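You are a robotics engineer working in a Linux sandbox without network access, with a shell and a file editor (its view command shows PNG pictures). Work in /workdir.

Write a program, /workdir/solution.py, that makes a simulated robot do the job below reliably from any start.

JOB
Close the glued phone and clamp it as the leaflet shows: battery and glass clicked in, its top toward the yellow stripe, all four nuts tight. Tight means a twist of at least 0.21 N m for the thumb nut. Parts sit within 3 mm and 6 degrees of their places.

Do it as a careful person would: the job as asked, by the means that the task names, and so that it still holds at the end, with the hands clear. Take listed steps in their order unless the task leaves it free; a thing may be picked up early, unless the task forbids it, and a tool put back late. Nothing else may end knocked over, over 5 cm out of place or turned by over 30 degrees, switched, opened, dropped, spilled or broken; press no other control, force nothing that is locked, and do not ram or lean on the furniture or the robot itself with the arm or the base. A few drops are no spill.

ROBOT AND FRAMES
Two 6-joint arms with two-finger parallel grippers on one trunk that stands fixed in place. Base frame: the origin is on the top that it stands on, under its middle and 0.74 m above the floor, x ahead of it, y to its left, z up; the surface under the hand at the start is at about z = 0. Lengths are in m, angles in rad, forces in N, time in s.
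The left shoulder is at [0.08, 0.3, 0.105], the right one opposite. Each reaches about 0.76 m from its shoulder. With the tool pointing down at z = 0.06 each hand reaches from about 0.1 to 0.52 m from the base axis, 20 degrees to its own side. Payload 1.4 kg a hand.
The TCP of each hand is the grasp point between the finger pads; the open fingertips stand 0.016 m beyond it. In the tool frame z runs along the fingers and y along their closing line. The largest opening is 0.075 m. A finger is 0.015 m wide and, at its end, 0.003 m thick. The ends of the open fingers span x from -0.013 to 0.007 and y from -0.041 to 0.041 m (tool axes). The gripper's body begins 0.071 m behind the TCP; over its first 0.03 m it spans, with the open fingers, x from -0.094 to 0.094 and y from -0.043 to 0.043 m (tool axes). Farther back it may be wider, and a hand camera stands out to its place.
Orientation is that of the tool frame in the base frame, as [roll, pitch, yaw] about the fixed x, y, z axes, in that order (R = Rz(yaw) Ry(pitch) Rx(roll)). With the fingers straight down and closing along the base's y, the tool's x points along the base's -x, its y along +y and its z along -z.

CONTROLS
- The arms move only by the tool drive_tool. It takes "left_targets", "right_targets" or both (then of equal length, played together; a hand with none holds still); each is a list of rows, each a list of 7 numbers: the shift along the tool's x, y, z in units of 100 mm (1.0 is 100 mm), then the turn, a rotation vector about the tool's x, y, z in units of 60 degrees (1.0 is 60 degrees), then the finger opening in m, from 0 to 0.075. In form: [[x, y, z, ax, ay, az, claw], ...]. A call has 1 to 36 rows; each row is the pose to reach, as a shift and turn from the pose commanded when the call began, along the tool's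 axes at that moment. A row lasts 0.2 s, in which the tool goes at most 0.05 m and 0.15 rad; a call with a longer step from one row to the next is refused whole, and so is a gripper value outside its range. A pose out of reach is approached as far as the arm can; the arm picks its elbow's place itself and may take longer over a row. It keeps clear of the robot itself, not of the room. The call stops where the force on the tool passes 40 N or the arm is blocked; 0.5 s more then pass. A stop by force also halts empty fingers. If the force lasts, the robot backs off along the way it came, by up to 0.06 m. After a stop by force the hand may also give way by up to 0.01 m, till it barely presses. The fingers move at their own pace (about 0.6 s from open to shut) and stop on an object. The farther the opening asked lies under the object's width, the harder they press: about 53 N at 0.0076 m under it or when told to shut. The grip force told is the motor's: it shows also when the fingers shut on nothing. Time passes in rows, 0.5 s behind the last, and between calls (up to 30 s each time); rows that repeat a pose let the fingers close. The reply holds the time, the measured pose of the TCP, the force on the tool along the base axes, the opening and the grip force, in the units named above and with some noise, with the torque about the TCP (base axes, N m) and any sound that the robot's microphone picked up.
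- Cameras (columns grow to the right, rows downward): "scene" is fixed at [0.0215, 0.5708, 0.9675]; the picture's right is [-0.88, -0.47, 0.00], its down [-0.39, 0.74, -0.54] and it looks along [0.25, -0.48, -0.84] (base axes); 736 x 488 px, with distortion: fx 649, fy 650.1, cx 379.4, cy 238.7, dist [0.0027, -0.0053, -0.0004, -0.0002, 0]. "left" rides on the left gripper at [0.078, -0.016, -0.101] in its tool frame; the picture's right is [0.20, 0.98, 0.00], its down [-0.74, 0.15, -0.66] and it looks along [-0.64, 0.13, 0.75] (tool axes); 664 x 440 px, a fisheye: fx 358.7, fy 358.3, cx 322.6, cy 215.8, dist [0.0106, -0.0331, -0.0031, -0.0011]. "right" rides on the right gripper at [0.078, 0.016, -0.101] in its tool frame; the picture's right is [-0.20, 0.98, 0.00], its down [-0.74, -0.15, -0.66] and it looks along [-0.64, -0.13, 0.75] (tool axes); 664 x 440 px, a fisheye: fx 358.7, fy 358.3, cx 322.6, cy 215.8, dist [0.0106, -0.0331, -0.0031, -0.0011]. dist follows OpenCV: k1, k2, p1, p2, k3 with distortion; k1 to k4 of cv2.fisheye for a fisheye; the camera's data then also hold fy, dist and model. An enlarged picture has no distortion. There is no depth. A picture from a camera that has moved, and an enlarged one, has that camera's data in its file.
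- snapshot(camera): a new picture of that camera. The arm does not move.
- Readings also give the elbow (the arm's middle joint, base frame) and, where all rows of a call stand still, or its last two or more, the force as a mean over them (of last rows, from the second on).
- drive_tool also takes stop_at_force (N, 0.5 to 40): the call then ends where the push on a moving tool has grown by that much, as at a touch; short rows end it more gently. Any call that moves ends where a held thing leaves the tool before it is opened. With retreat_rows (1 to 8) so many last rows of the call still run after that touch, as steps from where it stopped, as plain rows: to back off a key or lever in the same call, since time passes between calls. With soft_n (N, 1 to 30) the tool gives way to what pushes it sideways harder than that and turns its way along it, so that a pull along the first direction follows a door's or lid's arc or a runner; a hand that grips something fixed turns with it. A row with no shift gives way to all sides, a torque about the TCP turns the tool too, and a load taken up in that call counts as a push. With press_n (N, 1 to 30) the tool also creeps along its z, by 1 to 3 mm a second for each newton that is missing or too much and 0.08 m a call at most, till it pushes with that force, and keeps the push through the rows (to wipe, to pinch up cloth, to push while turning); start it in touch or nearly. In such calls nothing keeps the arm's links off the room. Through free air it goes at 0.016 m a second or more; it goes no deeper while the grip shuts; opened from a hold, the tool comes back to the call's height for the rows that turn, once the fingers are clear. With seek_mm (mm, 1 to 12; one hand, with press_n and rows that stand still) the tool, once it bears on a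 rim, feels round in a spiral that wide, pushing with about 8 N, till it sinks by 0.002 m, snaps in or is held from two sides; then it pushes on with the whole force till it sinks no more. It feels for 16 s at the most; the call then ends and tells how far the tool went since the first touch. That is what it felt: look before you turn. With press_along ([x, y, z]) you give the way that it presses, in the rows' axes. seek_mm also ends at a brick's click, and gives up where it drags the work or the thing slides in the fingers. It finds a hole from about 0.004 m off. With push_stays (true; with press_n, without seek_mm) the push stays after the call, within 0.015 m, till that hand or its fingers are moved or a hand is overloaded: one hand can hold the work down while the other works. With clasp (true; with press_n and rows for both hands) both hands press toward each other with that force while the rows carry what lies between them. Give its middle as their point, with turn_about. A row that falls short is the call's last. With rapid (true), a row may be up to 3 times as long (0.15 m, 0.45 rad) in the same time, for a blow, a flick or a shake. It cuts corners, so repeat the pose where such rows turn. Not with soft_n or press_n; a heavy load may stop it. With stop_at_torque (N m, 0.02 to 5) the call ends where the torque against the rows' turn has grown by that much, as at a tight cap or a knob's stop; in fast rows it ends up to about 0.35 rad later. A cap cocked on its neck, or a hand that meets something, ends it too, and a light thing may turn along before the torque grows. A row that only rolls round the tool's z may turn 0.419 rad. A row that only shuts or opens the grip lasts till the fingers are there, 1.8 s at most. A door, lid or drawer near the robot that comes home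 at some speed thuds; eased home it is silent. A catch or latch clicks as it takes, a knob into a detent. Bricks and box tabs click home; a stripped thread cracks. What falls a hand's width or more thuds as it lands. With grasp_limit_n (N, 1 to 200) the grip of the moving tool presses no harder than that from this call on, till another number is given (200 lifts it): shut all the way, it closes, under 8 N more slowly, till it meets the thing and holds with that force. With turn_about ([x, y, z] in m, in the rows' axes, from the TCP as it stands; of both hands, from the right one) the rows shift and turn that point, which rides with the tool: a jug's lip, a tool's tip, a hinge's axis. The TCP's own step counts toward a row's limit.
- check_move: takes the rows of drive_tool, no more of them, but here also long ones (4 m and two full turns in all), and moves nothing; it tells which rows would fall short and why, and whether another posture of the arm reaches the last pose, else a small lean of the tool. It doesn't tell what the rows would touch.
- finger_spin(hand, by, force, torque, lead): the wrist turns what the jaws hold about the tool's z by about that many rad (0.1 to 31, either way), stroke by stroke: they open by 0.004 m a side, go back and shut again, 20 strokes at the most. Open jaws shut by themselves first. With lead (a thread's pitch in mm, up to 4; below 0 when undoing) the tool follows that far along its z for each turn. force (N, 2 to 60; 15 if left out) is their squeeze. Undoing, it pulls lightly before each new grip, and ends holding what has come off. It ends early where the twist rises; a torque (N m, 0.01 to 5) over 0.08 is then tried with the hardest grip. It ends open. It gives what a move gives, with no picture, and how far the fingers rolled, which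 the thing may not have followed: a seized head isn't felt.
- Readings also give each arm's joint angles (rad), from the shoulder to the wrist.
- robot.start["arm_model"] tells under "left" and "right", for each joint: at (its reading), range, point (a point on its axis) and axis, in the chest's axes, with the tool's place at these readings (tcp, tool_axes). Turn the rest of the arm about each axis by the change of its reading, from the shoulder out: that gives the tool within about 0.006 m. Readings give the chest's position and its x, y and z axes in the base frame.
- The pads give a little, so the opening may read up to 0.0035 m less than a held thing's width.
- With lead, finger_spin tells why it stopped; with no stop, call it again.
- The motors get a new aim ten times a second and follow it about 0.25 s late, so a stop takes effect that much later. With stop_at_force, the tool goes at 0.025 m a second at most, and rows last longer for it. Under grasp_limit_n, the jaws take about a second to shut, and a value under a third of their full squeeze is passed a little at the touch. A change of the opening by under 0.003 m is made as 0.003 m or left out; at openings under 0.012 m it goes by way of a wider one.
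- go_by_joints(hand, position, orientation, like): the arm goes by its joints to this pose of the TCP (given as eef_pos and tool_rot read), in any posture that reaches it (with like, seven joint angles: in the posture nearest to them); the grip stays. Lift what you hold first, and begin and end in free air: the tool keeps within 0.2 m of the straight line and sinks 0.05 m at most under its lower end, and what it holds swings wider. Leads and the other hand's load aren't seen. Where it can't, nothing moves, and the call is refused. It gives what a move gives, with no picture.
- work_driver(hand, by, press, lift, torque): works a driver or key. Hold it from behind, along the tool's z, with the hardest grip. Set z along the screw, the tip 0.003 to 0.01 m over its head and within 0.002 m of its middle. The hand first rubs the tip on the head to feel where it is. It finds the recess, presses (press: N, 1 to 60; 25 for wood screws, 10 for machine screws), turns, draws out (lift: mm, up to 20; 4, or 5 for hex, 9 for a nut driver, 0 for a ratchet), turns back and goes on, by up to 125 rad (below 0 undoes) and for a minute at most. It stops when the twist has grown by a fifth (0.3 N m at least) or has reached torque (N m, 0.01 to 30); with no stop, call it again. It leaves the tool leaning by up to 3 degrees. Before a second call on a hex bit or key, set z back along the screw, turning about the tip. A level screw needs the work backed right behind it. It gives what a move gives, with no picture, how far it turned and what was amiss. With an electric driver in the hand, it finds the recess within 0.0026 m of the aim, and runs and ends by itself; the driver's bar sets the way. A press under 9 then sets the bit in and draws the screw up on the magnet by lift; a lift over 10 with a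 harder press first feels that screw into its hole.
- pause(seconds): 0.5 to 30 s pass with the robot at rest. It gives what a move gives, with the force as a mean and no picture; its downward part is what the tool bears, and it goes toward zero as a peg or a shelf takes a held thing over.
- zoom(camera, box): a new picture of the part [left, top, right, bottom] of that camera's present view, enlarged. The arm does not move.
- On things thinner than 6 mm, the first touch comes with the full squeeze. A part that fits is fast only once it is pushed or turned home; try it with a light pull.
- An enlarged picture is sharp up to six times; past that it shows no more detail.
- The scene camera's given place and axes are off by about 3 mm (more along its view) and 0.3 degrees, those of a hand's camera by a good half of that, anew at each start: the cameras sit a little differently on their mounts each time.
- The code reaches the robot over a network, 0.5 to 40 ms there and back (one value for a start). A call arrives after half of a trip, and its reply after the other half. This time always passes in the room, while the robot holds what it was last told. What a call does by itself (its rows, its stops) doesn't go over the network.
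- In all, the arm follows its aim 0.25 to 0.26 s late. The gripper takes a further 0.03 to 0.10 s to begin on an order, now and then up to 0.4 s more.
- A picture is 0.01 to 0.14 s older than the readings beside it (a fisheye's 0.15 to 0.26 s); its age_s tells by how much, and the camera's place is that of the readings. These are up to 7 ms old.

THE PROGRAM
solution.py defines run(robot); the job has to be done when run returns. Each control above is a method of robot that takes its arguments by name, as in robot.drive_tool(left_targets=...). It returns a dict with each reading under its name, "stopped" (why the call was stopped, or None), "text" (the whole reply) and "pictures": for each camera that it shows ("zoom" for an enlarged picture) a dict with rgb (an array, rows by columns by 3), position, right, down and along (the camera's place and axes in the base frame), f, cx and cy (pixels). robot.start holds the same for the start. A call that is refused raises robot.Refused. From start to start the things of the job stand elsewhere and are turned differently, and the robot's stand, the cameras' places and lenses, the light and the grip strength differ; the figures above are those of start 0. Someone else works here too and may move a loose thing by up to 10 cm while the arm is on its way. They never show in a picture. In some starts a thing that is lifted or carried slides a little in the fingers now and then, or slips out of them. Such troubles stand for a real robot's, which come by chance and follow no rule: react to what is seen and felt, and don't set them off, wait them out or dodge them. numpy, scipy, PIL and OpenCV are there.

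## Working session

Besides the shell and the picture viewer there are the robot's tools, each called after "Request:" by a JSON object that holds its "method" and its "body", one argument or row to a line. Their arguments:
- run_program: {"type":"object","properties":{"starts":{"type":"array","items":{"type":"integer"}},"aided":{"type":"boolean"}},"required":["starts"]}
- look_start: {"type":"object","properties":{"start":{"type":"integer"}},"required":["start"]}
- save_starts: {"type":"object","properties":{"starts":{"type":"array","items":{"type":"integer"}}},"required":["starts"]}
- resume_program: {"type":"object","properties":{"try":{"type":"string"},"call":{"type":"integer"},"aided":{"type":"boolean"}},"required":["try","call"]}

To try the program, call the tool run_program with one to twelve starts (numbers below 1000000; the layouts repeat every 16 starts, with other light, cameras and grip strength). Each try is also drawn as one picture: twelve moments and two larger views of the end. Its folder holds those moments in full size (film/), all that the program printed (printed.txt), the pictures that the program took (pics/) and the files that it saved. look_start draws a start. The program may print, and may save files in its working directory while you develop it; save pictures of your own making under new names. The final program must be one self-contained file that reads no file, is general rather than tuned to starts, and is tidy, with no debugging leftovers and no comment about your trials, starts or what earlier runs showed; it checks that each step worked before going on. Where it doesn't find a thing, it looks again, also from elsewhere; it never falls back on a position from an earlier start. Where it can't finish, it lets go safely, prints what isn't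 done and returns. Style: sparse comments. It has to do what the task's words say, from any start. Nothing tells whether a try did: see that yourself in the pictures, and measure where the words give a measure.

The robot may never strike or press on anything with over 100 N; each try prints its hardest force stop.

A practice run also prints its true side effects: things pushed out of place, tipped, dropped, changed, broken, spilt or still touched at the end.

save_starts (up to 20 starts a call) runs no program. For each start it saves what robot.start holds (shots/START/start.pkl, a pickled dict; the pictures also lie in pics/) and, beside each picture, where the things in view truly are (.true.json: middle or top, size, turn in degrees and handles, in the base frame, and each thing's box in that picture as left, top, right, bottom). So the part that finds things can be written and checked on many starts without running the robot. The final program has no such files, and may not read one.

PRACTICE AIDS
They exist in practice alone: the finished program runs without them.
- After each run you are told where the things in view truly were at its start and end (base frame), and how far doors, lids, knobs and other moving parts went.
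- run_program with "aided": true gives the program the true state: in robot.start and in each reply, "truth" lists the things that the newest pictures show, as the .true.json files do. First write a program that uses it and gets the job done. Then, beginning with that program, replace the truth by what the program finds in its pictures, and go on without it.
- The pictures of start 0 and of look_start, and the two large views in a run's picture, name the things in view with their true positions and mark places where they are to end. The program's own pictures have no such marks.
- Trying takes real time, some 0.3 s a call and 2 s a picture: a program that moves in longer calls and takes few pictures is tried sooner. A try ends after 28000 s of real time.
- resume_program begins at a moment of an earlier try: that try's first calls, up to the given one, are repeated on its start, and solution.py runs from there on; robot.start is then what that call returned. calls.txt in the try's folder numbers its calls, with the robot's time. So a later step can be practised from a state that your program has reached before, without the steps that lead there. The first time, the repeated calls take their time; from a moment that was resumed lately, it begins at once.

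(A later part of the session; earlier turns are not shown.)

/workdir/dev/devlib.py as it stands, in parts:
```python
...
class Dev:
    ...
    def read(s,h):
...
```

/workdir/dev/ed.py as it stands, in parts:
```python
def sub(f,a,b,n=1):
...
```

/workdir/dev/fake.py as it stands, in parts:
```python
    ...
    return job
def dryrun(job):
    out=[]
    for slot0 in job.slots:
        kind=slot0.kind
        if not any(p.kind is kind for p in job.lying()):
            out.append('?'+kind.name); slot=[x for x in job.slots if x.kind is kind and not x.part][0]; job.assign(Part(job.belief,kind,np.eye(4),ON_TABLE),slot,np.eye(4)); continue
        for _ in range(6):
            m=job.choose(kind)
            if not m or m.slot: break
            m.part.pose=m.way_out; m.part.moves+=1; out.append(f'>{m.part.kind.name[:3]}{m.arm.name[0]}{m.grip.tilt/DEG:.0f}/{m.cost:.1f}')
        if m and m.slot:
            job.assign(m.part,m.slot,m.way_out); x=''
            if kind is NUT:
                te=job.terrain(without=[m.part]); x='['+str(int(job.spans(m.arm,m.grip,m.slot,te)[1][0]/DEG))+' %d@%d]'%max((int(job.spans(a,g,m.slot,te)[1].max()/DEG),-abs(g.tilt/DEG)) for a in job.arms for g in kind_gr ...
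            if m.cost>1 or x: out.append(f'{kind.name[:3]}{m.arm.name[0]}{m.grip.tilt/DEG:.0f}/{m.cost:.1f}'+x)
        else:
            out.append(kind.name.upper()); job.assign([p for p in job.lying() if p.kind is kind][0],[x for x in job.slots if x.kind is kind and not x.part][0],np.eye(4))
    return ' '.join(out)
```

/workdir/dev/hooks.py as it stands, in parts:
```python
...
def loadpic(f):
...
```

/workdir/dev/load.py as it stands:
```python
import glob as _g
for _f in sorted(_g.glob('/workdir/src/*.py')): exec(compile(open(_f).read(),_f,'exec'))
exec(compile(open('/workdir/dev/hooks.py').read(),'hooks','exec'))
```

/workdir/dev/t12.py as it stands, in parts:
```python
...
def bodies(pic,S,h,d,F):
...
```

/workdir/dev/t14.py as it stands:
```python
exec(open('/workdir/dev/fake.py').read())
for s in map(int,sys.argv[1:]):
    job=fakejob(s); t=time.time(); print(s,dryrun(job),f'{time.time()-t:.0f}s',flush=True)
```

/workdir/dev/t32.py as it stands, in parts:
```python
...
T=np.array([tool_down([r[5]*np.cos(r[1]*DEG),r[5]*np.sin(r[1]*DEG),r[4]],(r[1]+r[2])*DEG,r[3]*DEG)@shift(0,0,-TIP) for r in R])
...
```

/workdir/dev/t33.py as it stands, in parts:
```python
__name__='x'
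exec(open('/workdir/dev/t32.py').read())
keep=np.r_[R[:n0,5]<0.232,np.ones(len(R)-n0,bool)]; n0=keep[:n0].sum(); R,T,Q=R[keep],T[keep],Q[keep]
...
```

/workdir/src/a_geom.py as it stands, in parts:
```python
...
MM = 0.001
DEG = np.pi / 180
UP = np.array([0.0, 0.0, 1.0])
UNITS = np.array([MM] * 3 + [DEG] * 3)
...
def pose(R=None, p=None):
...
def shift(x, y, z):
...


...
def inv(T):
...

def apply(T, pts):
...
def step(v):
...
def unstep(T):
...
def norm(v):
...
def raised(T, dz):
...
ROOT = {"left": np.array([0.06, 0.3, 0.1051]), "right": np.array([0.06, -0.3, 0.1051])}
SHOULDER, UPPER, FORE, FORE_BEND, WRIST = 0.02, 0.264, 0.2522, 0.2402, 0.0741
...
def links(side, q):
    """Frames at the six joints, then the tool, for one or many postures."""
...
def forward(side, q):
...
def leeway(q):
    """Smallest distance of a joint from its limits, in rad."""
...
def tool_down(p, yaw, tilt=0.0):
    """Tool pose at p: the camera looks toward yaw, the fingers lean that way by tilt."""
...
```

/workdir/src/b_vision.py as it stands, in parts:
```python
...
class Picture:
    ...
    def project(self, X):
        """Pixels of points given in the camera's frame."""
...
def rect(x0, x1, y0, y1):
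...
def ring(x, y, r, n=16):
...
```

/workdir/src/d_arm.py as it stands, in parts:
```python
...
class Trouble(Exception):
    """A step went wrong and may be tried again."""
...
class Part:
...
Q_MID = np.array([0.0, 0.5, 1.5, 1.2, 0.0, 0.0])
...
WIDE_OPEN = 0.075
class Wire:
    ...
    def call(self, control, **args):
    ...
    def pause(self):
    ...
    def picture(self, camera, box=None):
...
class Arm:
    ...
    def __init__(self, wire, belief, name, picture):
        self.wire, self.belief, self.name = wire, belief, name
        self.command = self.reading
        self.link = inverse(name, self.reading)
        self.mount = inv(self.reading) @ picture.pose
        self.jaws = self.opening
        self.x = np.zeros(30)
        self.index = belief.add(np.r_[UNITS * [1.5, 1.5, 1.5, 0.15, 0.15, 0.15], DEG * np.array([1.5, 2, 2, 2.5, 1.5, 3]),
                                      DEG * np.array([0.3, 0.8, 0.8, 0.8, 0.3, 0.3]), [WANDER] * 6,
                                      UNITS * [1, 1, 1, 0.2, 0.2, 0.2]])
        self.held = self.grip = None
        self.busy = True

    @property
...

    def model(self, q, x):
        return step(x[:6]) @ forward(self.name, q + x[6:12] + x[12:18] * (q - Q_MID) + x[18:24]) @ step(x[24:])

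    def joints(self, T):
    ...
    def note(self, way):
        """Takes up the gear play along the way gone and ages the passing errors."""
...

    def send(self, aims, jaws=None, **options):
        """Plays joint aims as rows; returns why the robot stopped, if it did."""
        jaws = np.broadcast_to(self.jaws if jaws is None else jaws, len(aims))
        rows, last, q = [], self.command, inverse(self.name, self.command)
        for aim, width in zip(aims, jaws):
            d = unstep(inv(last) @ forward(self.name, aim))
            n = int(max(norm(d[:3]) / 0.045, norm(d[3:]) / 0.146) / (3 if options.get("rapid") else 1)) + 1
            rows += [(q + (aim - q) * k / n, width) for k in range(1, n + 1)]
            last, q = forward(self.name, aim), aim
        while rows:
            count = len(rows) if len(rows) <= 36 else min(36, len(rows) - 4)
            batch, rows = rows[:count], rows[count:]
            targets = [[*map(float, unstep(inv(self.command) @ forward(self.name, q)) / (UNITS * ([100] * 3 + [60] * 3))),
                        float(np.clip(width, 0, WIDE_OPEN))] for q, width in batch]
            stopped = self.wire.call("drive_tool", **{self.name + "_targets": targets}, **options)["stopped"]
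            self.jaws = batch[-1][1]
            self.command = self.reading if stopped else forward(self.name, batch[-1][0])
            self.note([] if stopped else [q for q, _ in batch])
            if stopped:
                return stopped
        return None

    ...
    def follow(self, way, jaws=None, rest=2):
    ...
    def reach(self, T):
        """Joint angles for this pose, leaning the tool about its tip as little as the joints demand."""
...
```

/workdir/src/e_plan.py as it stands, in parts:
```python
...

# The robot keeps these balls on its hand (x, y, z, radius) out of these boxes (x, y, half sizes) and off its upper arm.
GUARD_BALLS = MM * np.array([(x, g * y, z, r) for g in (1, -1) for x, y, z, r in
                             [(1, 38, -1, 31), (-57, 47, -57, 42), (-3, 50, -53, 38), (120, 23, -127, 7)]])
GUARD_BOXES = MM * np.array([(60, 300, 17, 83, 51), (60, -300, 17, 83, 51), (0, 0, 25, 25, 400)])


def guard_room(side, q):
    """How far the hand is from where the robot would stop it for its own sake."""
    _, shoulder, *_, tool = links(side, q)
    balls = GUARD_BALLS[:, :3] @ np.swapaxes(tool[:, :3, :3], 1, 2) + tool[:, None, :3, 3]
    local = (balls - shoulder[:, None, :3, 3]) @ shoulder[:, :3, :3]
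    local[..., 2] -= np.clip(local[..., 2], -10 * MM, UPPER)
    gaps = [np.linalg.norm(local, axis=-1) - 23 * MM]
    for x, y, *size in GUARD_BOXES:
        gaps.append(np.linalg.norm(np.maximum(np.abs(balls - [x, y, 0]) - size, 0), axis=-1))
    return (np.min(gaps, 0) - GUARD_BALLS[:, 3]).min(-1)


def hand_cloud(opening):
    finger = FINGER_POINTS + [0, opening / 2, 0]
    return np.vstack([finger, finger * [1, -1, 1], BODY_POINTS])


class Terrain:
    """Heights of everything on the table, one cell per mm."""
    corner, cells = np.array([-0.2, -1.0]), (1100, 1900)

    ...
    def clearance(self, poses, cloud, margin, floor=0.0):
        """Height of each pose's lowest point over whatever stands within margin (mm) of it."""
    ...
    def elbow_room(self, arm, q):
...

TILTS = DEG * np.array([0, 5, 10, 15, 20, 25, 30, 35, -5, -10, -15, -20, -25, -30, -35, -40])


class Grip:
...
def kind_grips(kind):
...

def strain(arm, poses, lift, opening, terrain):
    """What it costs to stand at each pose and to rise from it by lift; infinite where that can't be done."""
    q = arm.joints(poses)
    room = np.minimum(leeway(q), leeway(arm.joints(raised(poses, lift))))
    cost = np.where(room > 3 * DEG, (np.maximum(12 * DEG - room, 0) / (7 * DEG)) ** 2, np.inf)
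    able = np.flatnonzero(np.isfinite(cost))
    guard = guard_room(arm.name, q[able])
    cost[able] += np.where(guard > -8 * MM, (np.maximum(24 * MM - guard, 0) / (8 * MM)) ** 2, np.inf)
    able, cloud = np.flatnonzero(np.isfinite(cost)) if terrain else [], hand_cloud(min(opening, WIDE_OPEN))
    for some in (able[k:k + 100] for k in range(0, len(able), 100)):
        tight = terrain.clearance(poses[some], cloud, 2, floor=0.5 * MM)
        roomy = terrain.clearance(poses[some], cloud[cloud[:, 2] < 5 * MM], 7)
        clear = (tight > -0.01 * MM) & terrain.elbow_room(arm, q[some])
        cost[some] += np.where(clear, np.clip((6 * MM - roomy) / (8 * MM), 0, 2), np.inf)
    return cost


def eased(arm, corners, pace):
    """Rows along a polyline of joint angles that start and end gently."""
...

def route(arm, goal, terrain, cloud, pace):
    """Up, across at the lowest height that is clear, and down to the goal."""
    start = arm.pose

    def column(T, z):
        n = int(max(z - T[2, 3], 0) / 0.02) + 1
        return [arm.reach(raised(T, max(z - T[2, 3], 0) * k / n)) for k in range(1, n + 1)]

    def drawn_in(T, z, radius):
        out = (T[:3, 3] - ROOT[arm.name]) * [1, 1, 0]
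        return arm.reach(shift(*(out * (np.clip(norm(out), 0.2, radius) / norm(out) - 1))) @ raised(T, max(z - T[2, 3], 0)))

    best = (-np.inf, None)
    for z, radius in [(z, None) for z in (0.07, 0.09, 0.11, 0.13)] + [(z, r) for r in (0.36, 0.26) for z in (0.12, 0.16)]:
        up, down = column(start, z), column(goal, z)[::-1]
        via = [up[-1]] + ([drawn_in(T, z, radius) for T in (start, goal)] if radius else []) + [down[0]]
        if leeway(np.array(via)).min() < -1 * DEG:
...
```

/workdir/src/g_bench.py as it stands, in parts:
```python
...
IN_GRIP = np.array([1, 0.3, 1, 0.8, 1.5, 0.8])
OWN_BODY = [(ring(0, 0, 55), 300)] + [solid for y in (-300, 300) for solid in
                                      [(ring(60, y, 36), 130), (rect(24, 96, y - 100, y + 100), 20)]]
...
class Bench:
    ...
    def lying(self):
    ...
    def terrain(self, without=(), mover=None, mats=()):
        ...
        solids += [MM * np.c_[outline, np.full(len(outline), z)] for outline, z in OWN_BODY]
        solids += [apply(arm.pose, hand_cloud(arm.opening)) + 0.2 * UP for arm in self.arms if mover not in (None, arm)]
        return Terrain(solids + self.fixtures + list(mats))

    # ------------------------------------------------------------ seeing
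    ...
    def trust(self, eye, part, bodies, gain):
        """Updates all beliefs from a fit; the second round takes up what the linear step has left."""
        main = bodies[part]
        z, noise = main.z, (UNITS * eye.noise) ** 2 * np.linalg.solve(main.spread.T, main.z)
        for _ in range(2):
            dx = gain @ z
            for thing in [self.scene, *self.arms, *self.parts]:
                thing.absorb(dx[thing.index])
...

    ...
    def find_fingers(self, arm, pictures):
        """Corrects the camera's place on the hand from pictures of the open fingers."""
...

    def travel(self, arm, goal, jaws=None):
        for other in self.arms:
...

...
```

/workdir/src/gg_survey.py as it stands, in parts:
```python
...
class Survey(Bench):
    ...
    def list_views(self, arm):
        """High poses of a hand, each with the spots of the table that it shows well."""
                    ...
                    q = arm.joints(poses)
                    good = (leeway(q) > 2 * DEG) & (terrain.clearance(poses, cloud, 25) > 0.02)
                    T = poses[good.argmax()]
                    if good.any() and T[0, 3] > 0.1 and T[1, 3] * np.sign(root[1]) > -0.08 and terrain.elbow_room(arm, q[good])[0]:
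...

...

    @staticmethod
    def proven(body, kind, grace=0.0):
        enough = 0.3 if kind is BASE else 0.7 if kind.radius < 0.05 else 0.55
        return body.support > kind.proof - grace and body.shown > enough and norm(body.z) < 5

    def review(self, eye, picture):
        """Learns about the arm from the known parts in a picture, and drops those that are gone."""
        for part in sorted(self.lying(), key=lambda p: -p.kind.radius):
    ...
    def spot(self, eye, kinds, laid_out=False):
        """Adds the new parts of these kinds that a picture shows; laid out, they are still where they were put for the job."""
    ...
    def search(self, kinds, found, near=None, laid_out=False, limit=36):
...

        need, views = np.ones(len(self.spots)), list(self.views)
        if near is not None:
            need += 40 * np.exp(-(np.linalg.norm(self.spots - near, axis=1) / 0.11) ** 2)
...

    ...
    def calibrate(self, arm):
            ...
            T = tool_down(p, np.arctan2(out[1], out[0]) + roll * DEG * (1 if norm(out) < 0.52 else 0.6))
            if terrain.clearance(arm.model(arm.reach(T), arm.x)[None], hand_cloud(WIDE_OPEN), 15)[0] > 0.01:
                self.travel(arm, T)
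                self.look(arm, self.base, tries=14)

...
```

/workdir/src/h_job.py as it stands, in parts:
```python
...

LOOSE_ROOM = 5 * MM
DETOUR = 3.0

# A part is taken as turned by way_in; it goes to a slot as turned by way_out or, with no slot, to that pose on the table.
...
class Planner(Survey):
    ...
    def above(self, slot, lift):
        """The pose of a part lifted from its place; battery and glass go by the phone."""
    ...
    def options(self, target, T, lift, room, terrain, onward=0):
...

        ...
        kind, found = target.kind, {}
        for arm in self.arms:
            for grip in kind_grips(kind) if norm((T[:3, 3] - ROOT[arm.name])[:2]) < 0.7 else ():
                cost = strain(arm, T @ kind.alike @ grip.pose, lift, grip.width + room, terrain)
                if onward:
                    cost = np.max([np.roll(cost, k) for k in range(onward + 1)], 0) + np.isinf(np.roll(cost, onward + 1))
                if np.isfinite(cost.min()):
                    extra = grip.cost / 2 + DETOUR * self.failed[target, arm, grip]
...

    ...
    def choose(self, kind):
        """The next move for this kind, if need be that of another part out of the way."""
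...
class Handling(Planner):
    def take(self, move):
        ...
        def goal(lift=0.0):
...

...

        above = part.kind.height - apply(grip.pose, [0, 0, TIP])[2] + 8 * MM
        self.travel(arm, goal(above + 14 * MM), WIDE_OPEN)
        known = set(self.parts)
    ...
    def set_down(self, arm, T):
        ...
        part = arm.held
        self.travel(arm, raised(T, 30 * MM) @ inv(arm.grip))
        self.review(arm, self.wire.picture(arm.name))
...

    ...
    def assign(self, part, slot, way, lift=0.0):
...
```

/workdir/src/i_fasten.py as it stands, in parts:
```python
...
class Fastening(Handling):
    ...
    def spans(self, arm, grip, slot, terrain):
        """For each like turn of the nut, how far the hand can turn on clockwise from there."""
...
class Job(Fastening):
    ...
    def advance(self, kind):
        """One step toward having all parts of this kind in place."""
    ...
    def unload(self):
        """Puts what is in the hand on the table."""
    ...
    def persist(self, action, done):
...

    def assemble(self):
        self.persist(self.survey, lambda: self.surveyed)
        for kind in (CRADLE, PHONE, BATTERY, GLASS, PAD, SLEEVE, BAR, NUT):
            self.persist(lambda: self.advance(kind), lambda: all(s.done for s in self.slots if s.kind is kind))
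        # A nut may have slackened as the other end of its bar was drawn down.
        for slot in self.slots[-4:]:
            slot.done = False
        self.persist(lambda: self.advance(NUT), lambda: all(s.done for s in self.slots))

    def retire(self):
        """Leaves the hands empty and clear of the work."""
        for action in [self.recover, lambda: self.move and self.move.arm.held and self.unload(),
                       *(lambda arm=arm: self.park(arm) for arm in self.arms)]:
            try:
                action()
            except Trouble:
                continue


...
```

```bash
cd /workdir; cat > dev/t34.py <<'E'
__name__='x'
exec(open('/workdir/dev/t32.py').read())
W=R[:,6]*500
p=np.array([[7.0, 10.0, 4.0, 30.0], [-44.0, 11.0, -64.0, 82.0], [-3.0, 49.0, -55.0, 45.0], [83.0, -19.0, -134.0, 48.0]])
C=np.vstack([p[:3,:3],p[:3,:3]*[1,-1,1],p[3:,:3]])[None].repeat(len(T),0); C[:,0,1]+=W; C[:,3,1]-=W; rad=np.r_[p[:3,3],p[:3,3],p[3,3]]
X=C@np.swapaxes(T[:,:3,:3],1,2)+T[:,None,:3,3]*1000+[60,300,0]
d=np.hypot(X[...,0],X[...,1])-rad; dm=d.min(1); o=np.argsort(dm)[:40]
for i in o: print('B' if i<n0 else 'free',R[i,:4].round(),(R[i,4:]*1000).round(),round(dm[i]),d[i].argmin(),X[i,d[i].argmin()].round())
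E
python3 dev/t34.py
```

```text
B [ -1. -89. -85.  11.] [ 80. 266.  35.] -41 1 [ 36.  20. 167.]
B [  1. -79. 106.  22.] [102. 243.  35.] -33 6 [ -3. -15. 210.]
B [  1. -76. 107.  25.] [ 45. 240.  35.] -23 6 [ 12. -22. 146.]
B [ -1. -84. 108.   3.] [ 14. 268.  75.] -23 6 [ 14. -21. 159.]
free [  1. -70. 102.  27.] [116. 225.  75.] -22 6 [ 25.  -3. 213.]
B [  1. -81. 104.   4.] [  7. 261.  75.] -22 6 [ 23. -12. 151.]
B [  1. -92. -72.  32.] [ 20. 268.  75.] -22 1 [ 56.  22. 111.]
B [  1. -78. -93. -11.] [ 49. 268.  35.] -19 1 [ 61.  17. 118.]
B [ -1. -85.  60.  33.] [ 50. 268.  35.] -13 5 [ 32.   4. 112.]
B [ -1. -86.   0. -18.] [ 54. 270.  35.] -12 5 [ 33.   2. 121.]
B [  1. -77. 110.  15.] [  4. 256.  75.] -6 6 [ 27. -32. 127.]
B [ -1. -68. 102.  29.] [  8. 234.  75.] -5 6 [ 40. -14. 100.]
B [ -1. -80. -28.   2.] [ 33. 268.  75.] 0 4 [ 82.  -1. 114.]
free [ -1. -70. 107.  17.] [122. 187.  35.] 4 6 [ 39.  35. 242.]
B [  -1.  -67. -100.  -31.] [ 58. 247.  75.] 10 1 [ 81.  44. 104.]
B [  -1.  -69. -111.  -24.] [ 55. 252.  35.] 12 1 [ 77.  54. 110.]
B [ -1. -73. 113.  15.] [  6. 163.  35.] 13 6 [ 30.  53. 130.]
B [  1. -80. -30.  18.] [  4. 268.  75.] 13 4 [92. 23. 94.]
B [ -1. -75. -31. -14.] [ 21. 234.  35.] 13 4 [94. 17. 88.]
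B [ -1. -73. 109.  19.] [ 24. 156.  35.] 15 6 [ 16.  61. 140.]
B [ -1. -81.   5.  -6.] [  4. 236.  75.] 15 4 [96. 14. 79.]
B [  -1.  -65. -103.  -34.] [ 76. 244.  35.] 17 1 [ 85.  52. 118.]
B [  1. -66. -95. -29.] [ 24. 232.  75.] 18 1 [86. 52. 73.]
B [ -1. -75. -28. -12.] [  4. 247.  35.] 20 4 [101.   6.  74.]
B [ -1. -73. 109.  12.] [  6. 163.  35.] 21 6 [ 28.  63. 137.]
B [  1. -74. -35. -15.] [  4. 270.  75.] 22 4 [103. -15.  70.]
free [ -1. -68. 111.  21.] [ 30. 240.  35.] 25 6 [ 68. -26. 141.]
B [ -1. -75. -12. -40.] [ 31. 193.  35.] 25 4 [103.  27.  64.]
B [ -1. -73. -18. -33.] [  9. 195.  35.] 29 4 [106.  33.  52.]
B [  1. -70. -29. -39.] [ 31. 216.  75.] 29 4 [110.  15.  65.]
B [ -1. -60.  90.  31.] [ 24. 155.  75.] 30 6 [ 21.  75. 111.]
B [ -1. -64. -57. -39.] [  5. 179.  35.] 31 4 [87. 72. 40.]
B [  1. -69. -39. -25.] [  4. 247.  75.] 32 4 [114.   3.  58.]
B [ -1. -82. -12.  24.] [ 10. 211.  75.] 33 4 [ 79.  84. 101.]
B [  1. -63.  95.  19.] [  6. 160.  75.] 34 6 [ 35.  74. 121.]
B [  -1.  -61. -110.  -34.] [ 10. 250.  75.] 36 1 [103.  57.  52.]
free [  1. -61. -94. -34.] [137. 202.  35.] 37 1 [ 89.  78. 179.]
B [  1. -81.   6.  26.] [ 25. 207.  35.] 37 4 [ 82.  87. 116.]
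B [  1. -59.  98.  22.] [ 21. 151.  35.] 37 6 [ 47.  71. 130.]
B [  1. -72. -36. -40.] [ 62. 127.  75.] 38 4 [ 64. 102.  95.]
```

```bash
cd /workdir; sed -n '/^class Body/,$p' src/b_vision.py; cat dev/ed.py
```

```text
class Body:
    """A shape on its parent or the camera, free to leave its nominal pose by spread @ z with z about 1."""

    def __init__(self, shape, nominal, parent=None, spread=None, seen=True, margin=1.5 * MM):
        self.shape, self.nominal, self.parent, self.seen, self.margin = shape, nominal, parent, seen, margin
        self.spread = np.zeros((6, 0)) if spread is None else spread
        self.z = np.zeros(self.spread.shape[1])
        self.cov = np.eye(len(self.z))
        self.count = self.matched = self.shown = 0

    @property
    def delta(self):
        return self.spread @ self.z

    @property
    def local(self):
        return self.nominal @ step(self.delta)

    @property
    def pose(self):
        return self.local if self.parent is None else self.parent.pose @ self.local

    @property
    def chain(self):
        return [self] + ([] if self.parent is None else self.parent.chain)

    @property
    def support(self):
        return self.matched / max(self.count, 1)


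class Edges:
    """The edge points of some bodies that a picture should show."""

    def __init__(self, picture, bodies):
        self.picture = picture
        poses = [b.pose for b in bodies]
        rows, owner, facing = [np.zeros((0, 4, 3))], [np.zeros(0, int)], np.ones(len(bodies))
        for i, (b, T) in enumerate(zip(bodies, poses)):
            if b.shape is not None and b.seen:
                e = b.shape.facing(inv(T)[:3, 3])
                facing[i] = max(len(e), 1)
                e[:, :3] = e[:, :3] @ T[:3, :3].T
                e[:, 0] += T[:3, 3]
                rows.append(e[picture.shows(e[:, 0], 4)])
                owner.append(np.full(len(rows[-1]), i))
        rows, owner = np.concatenate(rows), np.concatenate(owner)
        roots = np.array([id(b.chain[-1]) for b in bodies])
        for b, T, root in zip(bodies, poses, roots):
            if b.shape is not None and b.shape.solids and len(rows):
                back, kin = inv(T), roots[owner] == root
                P, hidden = apply(back, rows[:, 0]), np.zeros(len(rows), bool)
                for group, grow in ((kin, -0.25 * MM), (~kin, b.margin)):
                    if group.any():
                        hidden[group] = b.shape.hides(back[:3, 3], P[group], grow)
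                rows, owner = rows[~hidden], owner[~hidden]
        self.shown = np.bincount(owner, minlength=len(bodies)) / facing
        X, eps = rows[:, 0], 1e-5
        uv = picture.project(X)
        slopes = np.stack([(picture.project(X + eps * a) - uv) / eps for a in np.eye(3)], -1)
        along = np.einsum("nij,nj->ni", slopes, rows[:, 1])
        normal = unit(along)[:, ::-1] * [1, -1]
        normal *= np.where((np.einsum("nij,nj->ni", slopes, rows[:, 2]) * normal).sum(1) < 0, -1, 1)[:, None]
        gain = np.einsum("ni,nij->nj", normal, slopes)
        self.X, self.uv, self.normal, self.gain, self.cue, self.owner = X, uv, normal, gain, rows[:, 3], owner
        self.weight = np.clip(np.linalg.norm(along, axis=1) / np.linalg.norm(gain, axis=1), 0.05, 1)
        self.pixel = max(1.0, float(np.sqrt(picture.focal[0] / 450)))

    def jacobian(self, bodies, columns):
        """Pixel shift along each normal per sigma of each freedom."""
        J = np.zeros((len(self.X), sum(len(c) for c in columns)))
        for b, cols in zip(bodies, columns):
            if len(cols):
                moved = np.array([any(a is b for a in other.chain) for other in bodies])[self.owner]
                T = b.pose
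                axes = T[:3, :3] @ rotmat(b.delta[3:]).T
                g = self.gain[moved]
                J[np.ix_(moved, cols)] = np.c_[g @ axes, np.cross(self.X[moved] - T[:3, 3], g) @ axes] @ b.spread
        return J

    def search(self, radius, keep=3):
        """The likeliest colour steps along each normal: offsets in pixels, and weights."""
        pace = float(max(0.7, 2.0 ** np.round(np.log2(radius / 14))))
        n = int(radius / pace) + 4
        t = np.arange(-n, n + 1) * pace
        side = self.normal[:, ::-1] * [1, -1]
        image, line = self.picture.blurred(max(0.7, 0.8 * pace)), 0
        for s in (-1.5, 0, 1.5):
            at = (self.uv + s * self.pixel * side)[:, None] + t[None, :, None] * self.normal[:, None]
            line = line + cv2.remap(image, at.astype(np.float32), None, cv2.INTER_LINEAR,
                                    borderMode=cv2.BORDER_REPLICATE) / 3
        slope = np.linalg.norm(line[:, 2:] - line[:, :-2], axis=2)[:, 1:-1]
        logs = np.log(line + 8)
        change = np.einsum("nlc,nc->nl", logs[:, 4:] - logs[:, :-4], self.cue.astype(np.float32))
        fits = np.where(self.cue.any(1)[:, None], np.clip(change / 0.12, 0, 1), 0.7)[:, 1:-1]
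        before, mid, after = slope[:, :-2], slope[:, 1:-1], slope[:, 2:]
        score = ((mid > before) & (mid >= after) & (mid > 3)) * fits * mid / (mid + 14)
        best = np.argsort(-score, axis=1)[:, :keep]
        fine = 0.5 * (before - after) / np.minimum(before - 2 * mid + after, -1e-3)
        offsets = t[3:-3][best] + pace * np.clip(np.take_along_axis(fine, best, 1), -0.5, 0.5)
        return offsets, np.take_along_axis(score, best, 1)


def fit(pictures, bodies, reach=(8, 3, 1.2)):
    """Moves the bodies onto the edges in pictures from one camera place; reach (mm) narrows pass by pass."""
    sizes = np.cumsum([0] + [len(b.z) for b in bodies])
    columns = [np.arange(a, b) for a, b in zip(sizes, sizes[1:])]
    z, H, seen = np.concatenate([b.z for b in bodies]), np.eye(sizes[-1]), []
    for far in reach:
        seen = [e for e in (Edges(p, bodies) for p in pictures) if len(e.X)]
        if not seen:
            break
        J, offsets, scores, wide, fine = [], [], [], [], []
        for e in seen:
            J.append(e.jacobian(bodies, columns))
            radius = max(far * MM * float(np.median(np.linalg.norm(e.gain, axis=1))), 3 * e.pixel)
            e.offsets, e.scores = e.search(radius)
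            offsets.append(e.offsets)
            scores.append(e.scores)
            fine.append(np.full(len(e.X), 0.6 * e.pixel))
            wide.append(np.clip(1.5 * np.linalg.norm(J[-1], axis=1), fine[-1], radius / 2))
        J, offsets, scores, wide, fine = map(np.concatenate, (J, offsets, scores, wide, fine))
        weight = np.concatenate([e.weight for e in seen])
        dz = np.zeros(len(z))
        for narrow in (1, 1, 0.7, 0.7, 0.5, 0.5, 0.35, 0.35, 0.25, 0.25):
            spread = np.maximum(wide * narrow, fine)
            miss = offsets - (J @ dz)[:, None]
            belief = scores * np.exp(-0.5 * (miss / spread[:, None]) ** 2)
            total = belief.sum(1) + 1e-9
            w = weight * total / (total + 0.15) / (2.5 * spread) ** 2
            H = np.eye(len(z)) + J.T @ (J * w[:, None])
            dz = np.linalg.solve(H, J.T @ (w * (belief * offsets).sum(1) / total) - z)
        z = z + dz
        for b, cols in zip(bodies, columns):
            b.z = z[cols]
    cov = np.linalg.inv(H)
    if seen:
        hit = ((np.abs(offsets - (J @ dz)[:, None]) < 2.2 * fine[:, None]) & (scores > 0.15)).any(1)
        owner = np.concatenate([e.owner for e in seen])
    for i, (b, cols) in enumerate(zip(bodies, columns)):
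        b.cov = cov[np.ix_(cols, cols)]
        b.count = float(weight[owner == i].sum()) if seen else 0
        b.matched = float(weight[hit & (owner == i)].sum()) if seen else 0
        b.shown = max((e.shown[i] for e in seen), default=0)
def sub(f,a,b,n=1):
    f='/workdir/'+f; s=open(f).read(); assert s.count(a)==n,(f,a,s.count(a)); open(f,'w').write(s.replace(a,b))
```

```bash
cd /workdir; cat > /tmp/e1.py <<'E'
exec(open('/workdir/dev/ed.py').read())
# ---- arm
sub('src/d_arm.py','''        self.held = self.grip = None
        self.busy = True
''','''        self.held = self.grip = None
        self.busy, self.stowed, self.barred = True, False, np.zeros((0, 6))
''')
sub('src/d_arm.py','''    def send(self, aims, jaws=None, **options):
        """Plays joint aims as rows; returns why the robot stopped, if it did."""
        jaws = np.broadcast_to(self.jaws if jaws is None else jaws, len(aims))
''','''    def bar(self, q):
        self.barred = np.vstack([self.barred, q])

    def setbacks(self, q):
        """How often the arm has failed to get to about these postures."""
        return (np.abs(q[..., None, :] - self.barred).max(-1) < 9 * DEG).sum(-1)

    def order(self, control, rows, **options):
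        targets = [[*map(float, unstep(inv(self.command) @ forward(self.name, q)) / (UNITS * ([100] * 3 + [60] * 3))),
                    float(np.clip(width, 0, WIDE_OPEN))] for q, width in rows]
        return self.wire.call(control, **{self.name + "_targets": targets}, **options)

    def allows(self, way, jaws):
        some = np.linspace(0, len(way) - 1, min(len(way), 36)).round().astype(int)
        return "fall short" not in self.order("check_move", [(way[k], jaws) for k in some])["text"]

    def stay(self):
        """After a row has fallen short the commanded pose isn't known; this makes it the measured one."""
        r = self.wire.readings
        self.bar(self.link)
        self.wire.call("go_by_joints", hand=self.name, position=r[self.name + "_eef_pos"],
                       orientation=r[self.name + "_tool_rot"], like=r[self.name + "_joint angles"])

    def send(self, aims, jaws=None, **options):
        """Plays joint aims as rows; returns why the robot stopped, if it did."""
        jaws = np.broadcast_to(self.jaws if jaws is None else jaws, len(aims))
''')
sub('src/d_arm.py','''            targets = [[*map(float, unstep(inv(self.command) @ forward(self.name, q)) / (UNITS * ([100] * 3 + [60] * 3))),
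                        float(np.clip(width, 0, WIDE_OPEN))] for q, width in batch]
            stopped = self.wire.call("drive_tool", **{self.name + "_targets": targets}, **options)["stopped"]
            self.jaws = batch[-1][1]
            self.command = self.reading if stopped else forward(self.name, batch[-1][0])
            self.note([] if stopped else [q for q, _ in batch])
            if stopped:
                return stopped
''','''            reply = self.order("drive_tool", batch, **options)
            short = "out of reach" in reply["text"]
            stopped = reply["stopped"] or short and "out of reach"
            self.jaws = batch[-1][1]
            self.command = self.reading if stopped else forward(self.name, batch[-1][0])
            self.note([] if stopped else [q for q, _ in batch])
            if short:
                self.stay()
            if stopped:
                return stopped
''')
# ---- plan
s=open('/workdir/src/e_plan.py').read()
a=s.index('# The robot keeps these balls'); b=s.index('def hand_cloud')
s=s[:a]+'''# The robot keeps these balls on its hand (x, y, z, radius) out of these boxes (x, y, half sizes) and off its upper arm.
GUARD_BALLS = MM * np.array([(7, 10, 4, 30), (7, -10, 4, 30), (-44, 11, -64, 82), (-44, -11, -64, 82),
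                             (-3, 49, -55, 45), (-3, -49, -55, 45), (83, -19, -134, 48)])
GUARD_BOXES = MM * np.array([(60, 300, 12, 82, 52), (60, -300, 12, 82, 52), (0, 0, 14, 14, 400), (0, 0, 30, 30, 40)])


def guard_room(side, q, opening):
    """How far the hand is from where the robot would stop it for its own sake."""
    _, shoulder, *_, tool = links(side, q)
    balls = GUARD_BALLS[:, :3] * [1, np.sign(ROOT[side][1]), 1]
    balls[:2, 1] += np.sign(balls[:2, 1]) * opening / 2
    balls = balls @ np.swapaxes(tool[:, :3, :3], 1, 2) + tool[:, None, :3, 3]
    local = (balls - shoulder[:, None, :3, 3]) @ shoulder[:, :3, :3]
    local[..., 2] -= np.clip(local[..., 2], -5 * MM, UPPER)
    gaps = [np.linalg.norm(local, axis=-1) - 19 * MM]
    for x, y, *size in GUARD_BOXES:
        gaps.append(np.linalg.norm(np.maximum(np.abs(balls - [x, y, 0]) - size, 0), axis=-1))
    return (np.min(gaps, 0) - GUARD_BALLS[:, 3]).min(-1)


def body_room(arm, q, opening):
    """The guard goes by the readings, a touch by the true angles."""
    return np.minimum(guard_room(arm.name, q, opening), guard_room(arm.name, arm.true(q, arm.x), opening) + 5 * MM)


'''+s[b:]
a=s.index('    q = arm.joints(poses)\n    room = np.minimum'); b=s.index('    for some in (able[k:k')
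s=s[:a]+'''    q, risen, opening = arm.joints(poses), arm.joints(raised(poses, lift)), min(opening, WIDE_OPEN)
    room, elbow = np.minimum(leeway(q), leeway(risen)), np.minimum(q[:, 2], risen[:, 2])
    cost = penalty(room, 3 * DEG, 12 * DEG, 7 * DEG) + penalty(elbow, 41 * DEG, 55 * DEG, 9 * DEG)
    cost += np.take([0, DETOUR, np.inf], arm.setbacks(q), mode="clip")
    able = np.flatnonzero(np.isfinite(cost))
    cost[able] += penalty(body_room(arm, q[able], opening), 0, 24 * MM, 8 * MM)
    able, cloud = np.flatnonzero(np.isfinite(cost)) if terrain else [], hand_cloud(opening)
'''+s[b:]
s=s.replace('''def strain(arm,''','''def penalty(room, least, enough, scale):
    return np.where(room > least, (np.maximum(enough - room, 0) / scale) ** 2, np.inf)


def strain(arm,''')
s=s.replace('''-35, -40])
''','''-35, -40])
DETOUR = 3.0
''')
a=s.index('def route(')
s=s[:a]+'''def routes(arm, goal, terrain, cloud):
    """Ways up, across and down to the goal: the low ones that are clear first, then those that are nearly so."""
    start, tight = arm.pose, []

    def column(T, z):
        n = int(max(z - T[2, 3], 0) / 0.02) + 1
        return [arm.reach(raised(T, max(z - T[2, 3], 0) * k / n)) for k in range(1, n + 1)]

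    def drawn_in(T, z, radius):
        out = (T[:3, 3] - ROOT[arm.name]) * [1, 1, 0]
        return arm.reach(shift(*(out * (np.clip(norm(out), 0.22, radius) / norm(out) - 1))) @ raised(T, max(z - T[2, 3], 0)))

    for z, radius in [(z, None) for z in (0.07, 0.09, 0.11, 0.13)] + [(z, r) for r in (0.36, 0.26, 0.22) for z in (0.12, 0.16)]:
        up, down = column(start, z), column(goal, z)[::-1]
        via = [up[-1]] + ([drawn_in(T, z, radius) for T in (start, goal)] if radius else []) + [down[0]]
        if leeway(np.array(via)).min() < -1 * DEG:
            continue
        across = np.array([a + (b - a) * s for a, b in zip(via, via[1:])
                           for s in np.linspace(0, 1, int(np.abs(b - a).max() / 0.06) + 2)])
        clear = terrain.clearance(arm.model(across, arm.x), cloud, 12, floor=28 * MM) - ~terrain.elbow_room(arm, across)
        room = min(clear.min(), body_room(arm, across, WIDE_OPEN).min())
        way = [arm.link, *up, *across, *down, arm.reach(goal)]
        if room > 12 * MM:
            yield way
        elif room > -20 * MM:
            tight.append((room, way))
    yield from (way for _, way in sorted(tight, key=lambda t: -t[0]))
'''
open('/workdir/src/e_plan.py','w').write(s)
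sub('src/d_arm.py','''    def model(self, q, x):
        return step(x[:6]) @ forward(self.name, q + x[6:12] + x[12:18] * (q - Q_MID) + x[18:24]) @ step(x[24:])
''','''    @staticmethod
    def true(q, x):
        return q + x[6:12] + x[12:18] * (q - Q_MID) + x[18:24]

    def model(self, q, x):
        return step(x[:6]) @ forward(self.name, self.true(q, x)) @ step(x[24:])
''')
sub('src/h_job.py','''LOOSE_ROOM = 5 * MM
DETOUR = 3.0
''','''LOOSE_ROOM = 5 * MM
''')
# ---- bench
sub('src/g_bench.py','''        solids += [apply(arm.pose, hand_cloud(arm.opening)) + 0.2 * UP for arm in self.arms if mover not in (None, arm)]
''','''        solids += [apply(arm.pose, hand_cloud(arm.opening)) + 0.2 * UP
                   for arm in self.arms if mover not in (None, arm) and not arm.stowed]
''')
s=open('/workdir/src/g_bench.py').read(); a=s.index('    def travel(')
s=s[:a]+'''    def travel(self, arm, goal, jaws=None, then=None):
        """Clears the other arm away and goes to the goal, provided that the robot would go on to then."""
        other = self.arms[arm is self.arms[0]]
        if other.busy:
            self.park(other)
        if not other.stowed and norm((goal - other.pose)[:2, 3]) < 0.33:
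            other.follow(eased(other, [other.link, np.r_[other.link[0], STOWED]], 0.042), rest=1)
            other.stowed = True
        self.carry(arm, goal, jaws, then)
        self.wire.pause()

    def carry(self, arm, goal, jaws=None, then=None):
        opening = max(arm.opening, jaws or 0)
        cloud, onward = hand_cloud(opening), [] if then is None else [arm.reach(then)]
        if arm.held:
            cloud = np.vstack([cloud, apply(arm.grip, arm.held.kind.shape.edges[::2, 0])])
        for corners in routes(arm, goal, self.terrain(mover=arm), cloud):
            way = eased(arm, corners, 0.028 if arm.held else 0.042)
            if arm.allows(way + onward, arm.opening if jaws is None else jaws):
                widths = None if jaws is None else [arm.jaws if k < len(way) // 2 else jaws for k in range(len(way) + 1)]
                arm.busy, arm.stowed = True, False
                return arm.follow(way, widths, rest=1)
        arm.bar(arm.reach(goal if then is None else then))
        raise Trouble("no clear way")

    def park(self, arm):
        az = 0.0 if arm.name == "left" else -35 * DEG
        self.carry(arm, tool_down(ROOT[arm.name] * [1, 1, 0] + [0.18 * np.cos(az), 0.18 * np.sin(az), 0.15], az))
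        arm.busy = False

    def park_both(self):
        for arm in sorted(self.arms, key=lambda arm: not arm.busy):
            if arm.busy or arm.stowed:
                self.park(arm)
'''
s=s.replace('''OWN_BODY =''','''STOWED = DEG * np.array([-30, 75, 60, 0, 0])
OWN_BODY =''')
s=s.replace('''            main = bodies[part]
            if main.support > part.kind.proof and main.matched > 14 and (again or norm(main.z) < 4.5):
''','''            main = bodies[part]
            whole = [body for body in bodies.values() if main in body.chain]
            support = max(main.support, sum(b.matched for b in whole) / max(sum(b.count for b in whole), 1))
            if support > part.kind.proof and main.matched > 14 and (again or norm(main.z) < 4.5):
''')
open('/workdir/src/g_bench.py','w').write(s)
sub('src/gg_survey.py','''            for arm in self.arms:
                self.park(arm)
        else:''','''            self.park_both()
        else:''')
sub('src/gg_survey.py','''                for arm in self.arms:
                    self.park(arm)
                self.spot(self.scene, [kind])''','''                self.park_both()
                self.spot(self.scene, [kind])''')
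sub('src/gg_survey.py','''            for arm in self.arms:
                self.park(arm)
                self.wire.pause()
                self.find_fingers(arm, [self.first[arm.name], self.wire.picture(arm.name)])
            for arm in self.arms:
                self.list_views(arm)''','''            self.park_both()
            self.wire.pause()
            for arm in self.arms:
                self.find_fingers(arm, [self.first[arm.name], self.wire.picture(arm.name)])
                self.list_views(arm)''')
sub('src/gg_survey.py','''        need, views = np.ones(len(self.spots)), list(self.views)
''','''        need, views = np.ones(len(self.spots)), [view for view in self.views if not view[0].setbacks(view[2])]
''')
sub('src/gg_survey.py','''good = (leeway(q) > 2 * DEG) & (terrain.clearance(poses, cloud, 25) > 0.02)''','''good = (leeway(q) > 2 * DEG) & (terrain.clearance(poses, cloud, 25) > 0.02)
                    good &= guard_room(arm.name, q, WIDE_OPEN) > 20 * MM''')
sub('src/gg_survey.py','''            if terrain.clearance(arm.model(arm.reach(T), arm.x)[None], hand_cloud(WIDE_OPEN), 15)[0] > 0.01:
''','''            q = arm.reach(T)[None]
            if terrain.clearance(arm.model(q, arm.x), hand_cloud(WIDE_OPEN), 15)[0] > 0.01 and not arm.setbacks(q)[0]:
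''')
sub('src/h_job.py','self.travel(arm, goal(above + 14 * MM), WIDE_OPEN)','self.travel(arm, goal(above + 14 * MM), WIDE_OPEN, goal())')
sub('src/h_job.py','self.travel(arm, raised(T, 30 * MM) @ inv(arm.grip))','self.travel(arm, raised(T, 30 * MM) @ inv(arm.grip), then=raised(T, -8 * MM) @ inv(arm.grip))')
sub('src/i_fasten.py','''        for kind in (CRADLE, PHONE, BATTERY, GLASS, PAD, SLEEVE, BAR, NUT):
            self.persist(lambda: self.advance(kind), lambda: all(s.done for s in self.slots if s.kind is kind))
        # A nut may have slackened as the other end of its bar was drawn down.
        for slot in self.slots[-4:]:
            slot.done = False
        self.persist(lambda: self.advance(NUT), lambda: all(s.done for s in self.slots))
''','''        self.complete()
        # A nut may have slackened as the other end of its bar was drawn down.
        for slot in self.slots[-4:]:
            slot.done = False
        self.complete()
''')
sub('src/i_fasten.py','''    def assemble(self):''','''    def complete(self):
        for k, slot in enumerate(self.slots):
            self.persist(lambda: self.advance(slot.kind), lambda: sum(s.done for s in self.slots) > k)

    def assemble(self):''')
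sub('src/i_fasten.py','''        for action in [self.recover, lambda: self.move and self.move.arm.held and self.unload(),
                       *(lambda arm=arm: self.park(arm) for arm in self.arms)]:
            try:
                action()
            except Trouble:
                continue
''','''        try:
            self.persist(self.unload, lambda: not any(arm.held for arm in self.arms))
            self.persist(self.park_both, lambda: not any(arm.busy for arm in self.arms))
        except Stuck as trouble:
            print(f"The hands aren't clear: {trouble}.")
''')
E
python3 /tmp/e1.py; grep -n "np.transpose(q)" -A8 src/a_geom.py | head -3
```

```text
113:    q = np.transpose(q)
114-    a = shift(*ROOT[side]) @ turn("z", q[0])
115-    b = a @ shift(SHOULDER, 0, 0) @ turn("y", q[1])
```

```bash
cd /workdir; cat > /tmp/e2.py <<'E'
exec(open('/workdir/dev/ed.py').read())
sub('src/e_plan.py','''        room = min(clear.min(), body_room(arm, across, WIDE_OPEN).min())
        way = [arm.link, *up, *across, *down, arm.reach(goal)]
        if room > 12 * MM:
            yield way
        elif room > -20 * MM:
            tight.append((room, way))
''','''        room = min(clear.min(), 2 * body_room(arm, across, WIDE_OPEN).min() - 8 * MM)
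        way = [arm.link, *up, *across, *down, arm.reach(goal)]
        if room > 12 * MM:
            yield way
        elif room > -20 * MM:
            tight.append((room, way))
''')
s=open('/workdir/dev/fake.py').read()
s=s[:s.index('def dryrun')]+'''def dryrun(job):
    out=[]
    def follow(self,way,jaws=None,rest=2):
        g=guard_room(self.name,np.array(way),0.06).min()
        if g<3*MM: out.append(f'!g{g*1000:.0f}')
        self.link=way[-1]; self.command=forward(self.name,way[-1])
    Arm.follow=follow; Arm.allows=lambda *a: True; job.wire.pause=lambda: None
    job.park_both()
    def do(m):
        arm=m.arm; g=m.part.pose@m.way_in@m.grip.pose; above=m.part.kind.height-apply(m.grip.pose,[0,0,TIP])[2]+8*MM
        job.travel(arm,raised(g,above+14*MM),WIDE_OPEN,g); arm.link=arm.reach(raised(g,0.018)); arm.held,arm.grip=m.part,inv(m.grip.pose)
        try:
            if m.slot: T=job.above(m.slot,max(m.slot.entry+14*MM,STUD_TOP*MM+6*MM-m.slot.pose[2,3]))@m.way_out@m.grip.pose
            else: T=raised(m.way_out,0.03)@m.grip.pose
            job.travel(arm,T)
        finally: arm.held=None
    for slot0 in job.slots:
        kind=slot0.kind
        if not any(p.kind is kind for p in job.lying()):
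            out.append('?'+kind.name); slot=[x for x in job.slots if x.kind is kind and not x.part][0]; job.assign(Part(job.belief,kind,np.eye(4),ON_TABLE),slot,np.eye(4)); continue
        for _ in range(10):
            m=job.choose(kind)
            if not m: break
            try: do(m)
            except Trouble as e: out.append(f'NOWAY({m.part.kind.name}{m.arm.name[0]}{m.grip.tilt/DEG:.0f})'); m=None; continue
            if m.slot: break
            m.part.pose=m.way_out; m.part.moves+=1; out.append(f'>{m.part.kind.name[:3]}{m.arm.name[0]}{m.grip.tilt/DEG:.0f}/{m.cost:.1f}')
        if m and m.slot:
            job.assign(m.part,m.slot,m.way_out); x=''
            if kind is NUT:
                te=job.terrain(without=[m.part]); x='[%d@%d]'%max((int(job.spans(a,g,m.slot,te)[1].max()/DEG),-abs(g.tilt/DEG)) for a in job.arms for g in kind_grips(NUT))
            if m.cost>1.5 or x: out.append(f'{kind.name[:3]}{m.arm.name[0]}{m.grip.tilt/DEG:.0f}/{m.cost:.1f}'+x)
        else:
            out.append(kind.name.upper()); job.assign([p for p in job.lying() if p.kind is kind][0],[x for x in job.slots if x.kind is kind and not x.part][0],np.eye(4))
    return ' '.join(out)
'''
open('/workdir/dev/fake.py','w').write(s)
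E
python3 /tmp/e2.py; (python3 dev/t14.py 0 1 2 3 4 5 6 7 > /tmp/o1 2>&1 &  python3 dev/t14.py 8 9 10 11 12 13 14 15 > /tmp/o2 2>&1; wait); cat /tmp/o1 /tmp/o2
```

```text
0 barl25/2.9 nutl0/0.0[225@-5] nutr0/0.0[230@0] nutl10/0.3[205@-5] nutr15/0.8[144@-35] 4s
1 >cral0/4.2 >phor5/4.4 >glal0/3.5 slel30/2.8 >barl0/4.2 nutr0/0.0[234@-5] nutr0/0.0[244@-5] nutr0/0.1[230@0] nutr5/1.4[214@-5] 6s
2 phor35/4.3 >glal0/3.5 slel30/2.8 sler-20/4.1 ?sleeve >barl0/4.6 nutr0/0.0[230@-5] nutr5/0.1[230@-5] nutl25/1.9[210@-5] >nutr-25/5.7 nutr25/1.9[115@-35] 6s
3 cral20/1.8 barl15/2.0 nutl0/0.0[225@0] nutr5/0.1[234@0] nutl10/0.4[155@-10] nutr15/1.0[140@-29] 3s
4 >glal-10/4.0 ?sleeve >barl0/4.0 nutr0/0.0[234@-5] nutr0/0.0[249@-10] nutr5/0.1[214@-5] nutr15/0.8[180@-10] 4s
5 NOWAY(cradlel-15) NOWAY(cradlel-15) >cral-15/4.6 NOWAY(cradler5) ?sleeve barr5/1.7 barr25/2.9 nutr0/0.0[255@-14] nutr0/0.0[239@-10] nutr-10/1.0[249@-20] >nutl0/3.2 nutr0/0.0[220@0] 7s
6 crar15/1.9 barr-10/2.3 nutl0/0.0[234@-5] nutl0/0.0[220@0] nutr5/0.1[205@-5] nutr25/2.6[140@-29] 4s
7 >crar0/4.6 cral30/2.8 phol-10/1.6 slel-20/1.9 ?sleeve ?sleeve barl25/2.9 nutr0/0.1[230@0] nutl10/0.3[210@-5] nutl20/1.2[130@-29] >nutr-25/5.5 nutr20/1.2[124@-25] 4s
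8 crar0/4.0 padr-15/2.4 nutl0/0.0[234@-5] nutr0/0.0[255@-14] nutr0/0.0[255@-10] NOWAY(nutr-10) NOWAY(nutr0) nutr20/1.2[165@-10] 5s
9 >glar-20/4.9 sler30/2.9 >barl0/4.1 nutr0/0.0[234@0] nutr0/0.0[220@-5] nutr0/0.8[230@-5] nutr5/1.8[214@-5] 5s
10 >crar25/5.5 slel-25/3.6 nutl0/0.0[230@0] nutr0/0.0[234@0] NOWAY(nutl5) nutl5/0.1[214@-5] >nutl-5/3.7 nutr15/0.7[150@-25] 7s
11 glal35/3.8 >slel0/3.5 >barl0/3.9 >barr-15/5.2 nutr0/0.0[255@-10] nutr0/0.0[239@-10] >nutl15/3.9 nutr5/0.1[225@-5] ?nut 7s
12 phol25/1.9 glal-10/1.9 nutr0/0.0[249@-10] nutr0/0.0[230@0] nutr0/0.0[220@0] nutl5/0.2[230@-10] 4s
13 >crar-35/8.5 NOWAY(sleevel0) !g0 nutl0/0.0[234@0] nutl0/0.0[225@-5] nutr0/0.0[244@-5] nutr5/0.2[214@-5] 5s
14 >crar0/3.2 batr25/1.9 padr25/2.0 barr20/2.2 nutl0/0.0[239@-10] nutr10/0.5[220@-5] nutl15/0.7[234@-5] NOWAY(nutl5) nutl0/2.9[225@0] 5s
15 >crar-10/3.5 phol15/2.1 >glal0/3.6 slel35/3.8 >barl0/4.3 nutr0/0.0[234@0] nutr0/0.0[214@0] nutl15/0.7[155@-29] >nutl-30/6.0 nutr20/1.2[140@-25] 7s
```

```bash
cd /workdir; cat > dev/t35.py <<'E'
exec(open('/workdir/dev/load.py').read())
p=loadpic('/workdir/start0/pics/000_scene'); im=cv2.resize(p.rgb,None,fx=3,fy=3,interpolation=cv2.INTER_CUBIC)
def dr(outline,z,c):
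    uv=p.project(apply(inv(p.pose),MM*np.c_[outline,np.full(len(outline),z)])); cv2.polylines(im,[((uv+.5)*3).astype(np.int32)],True,c,1)
dr(ring(0,0,55),0,(255,0,0)); dr(ring(0,0,30),40,(0,255,0)); dr(ring(0,0,22),150,(0,255,255)); dr(ring(0,0,22),300,(0,255,255))
for y in (-300,300): dr(ring(60,y,36),60,(255,255,0)); dr(ring(60,y,36),130,(255,0,255)); dr(rect(24,96,y-100,y+100),20,(255,0,0))
cv2.imwrite('/workdir/pics/a.png',im[500:,700:,::-1])
E
python3 dev/t35.py
```

```text
(no output)
```

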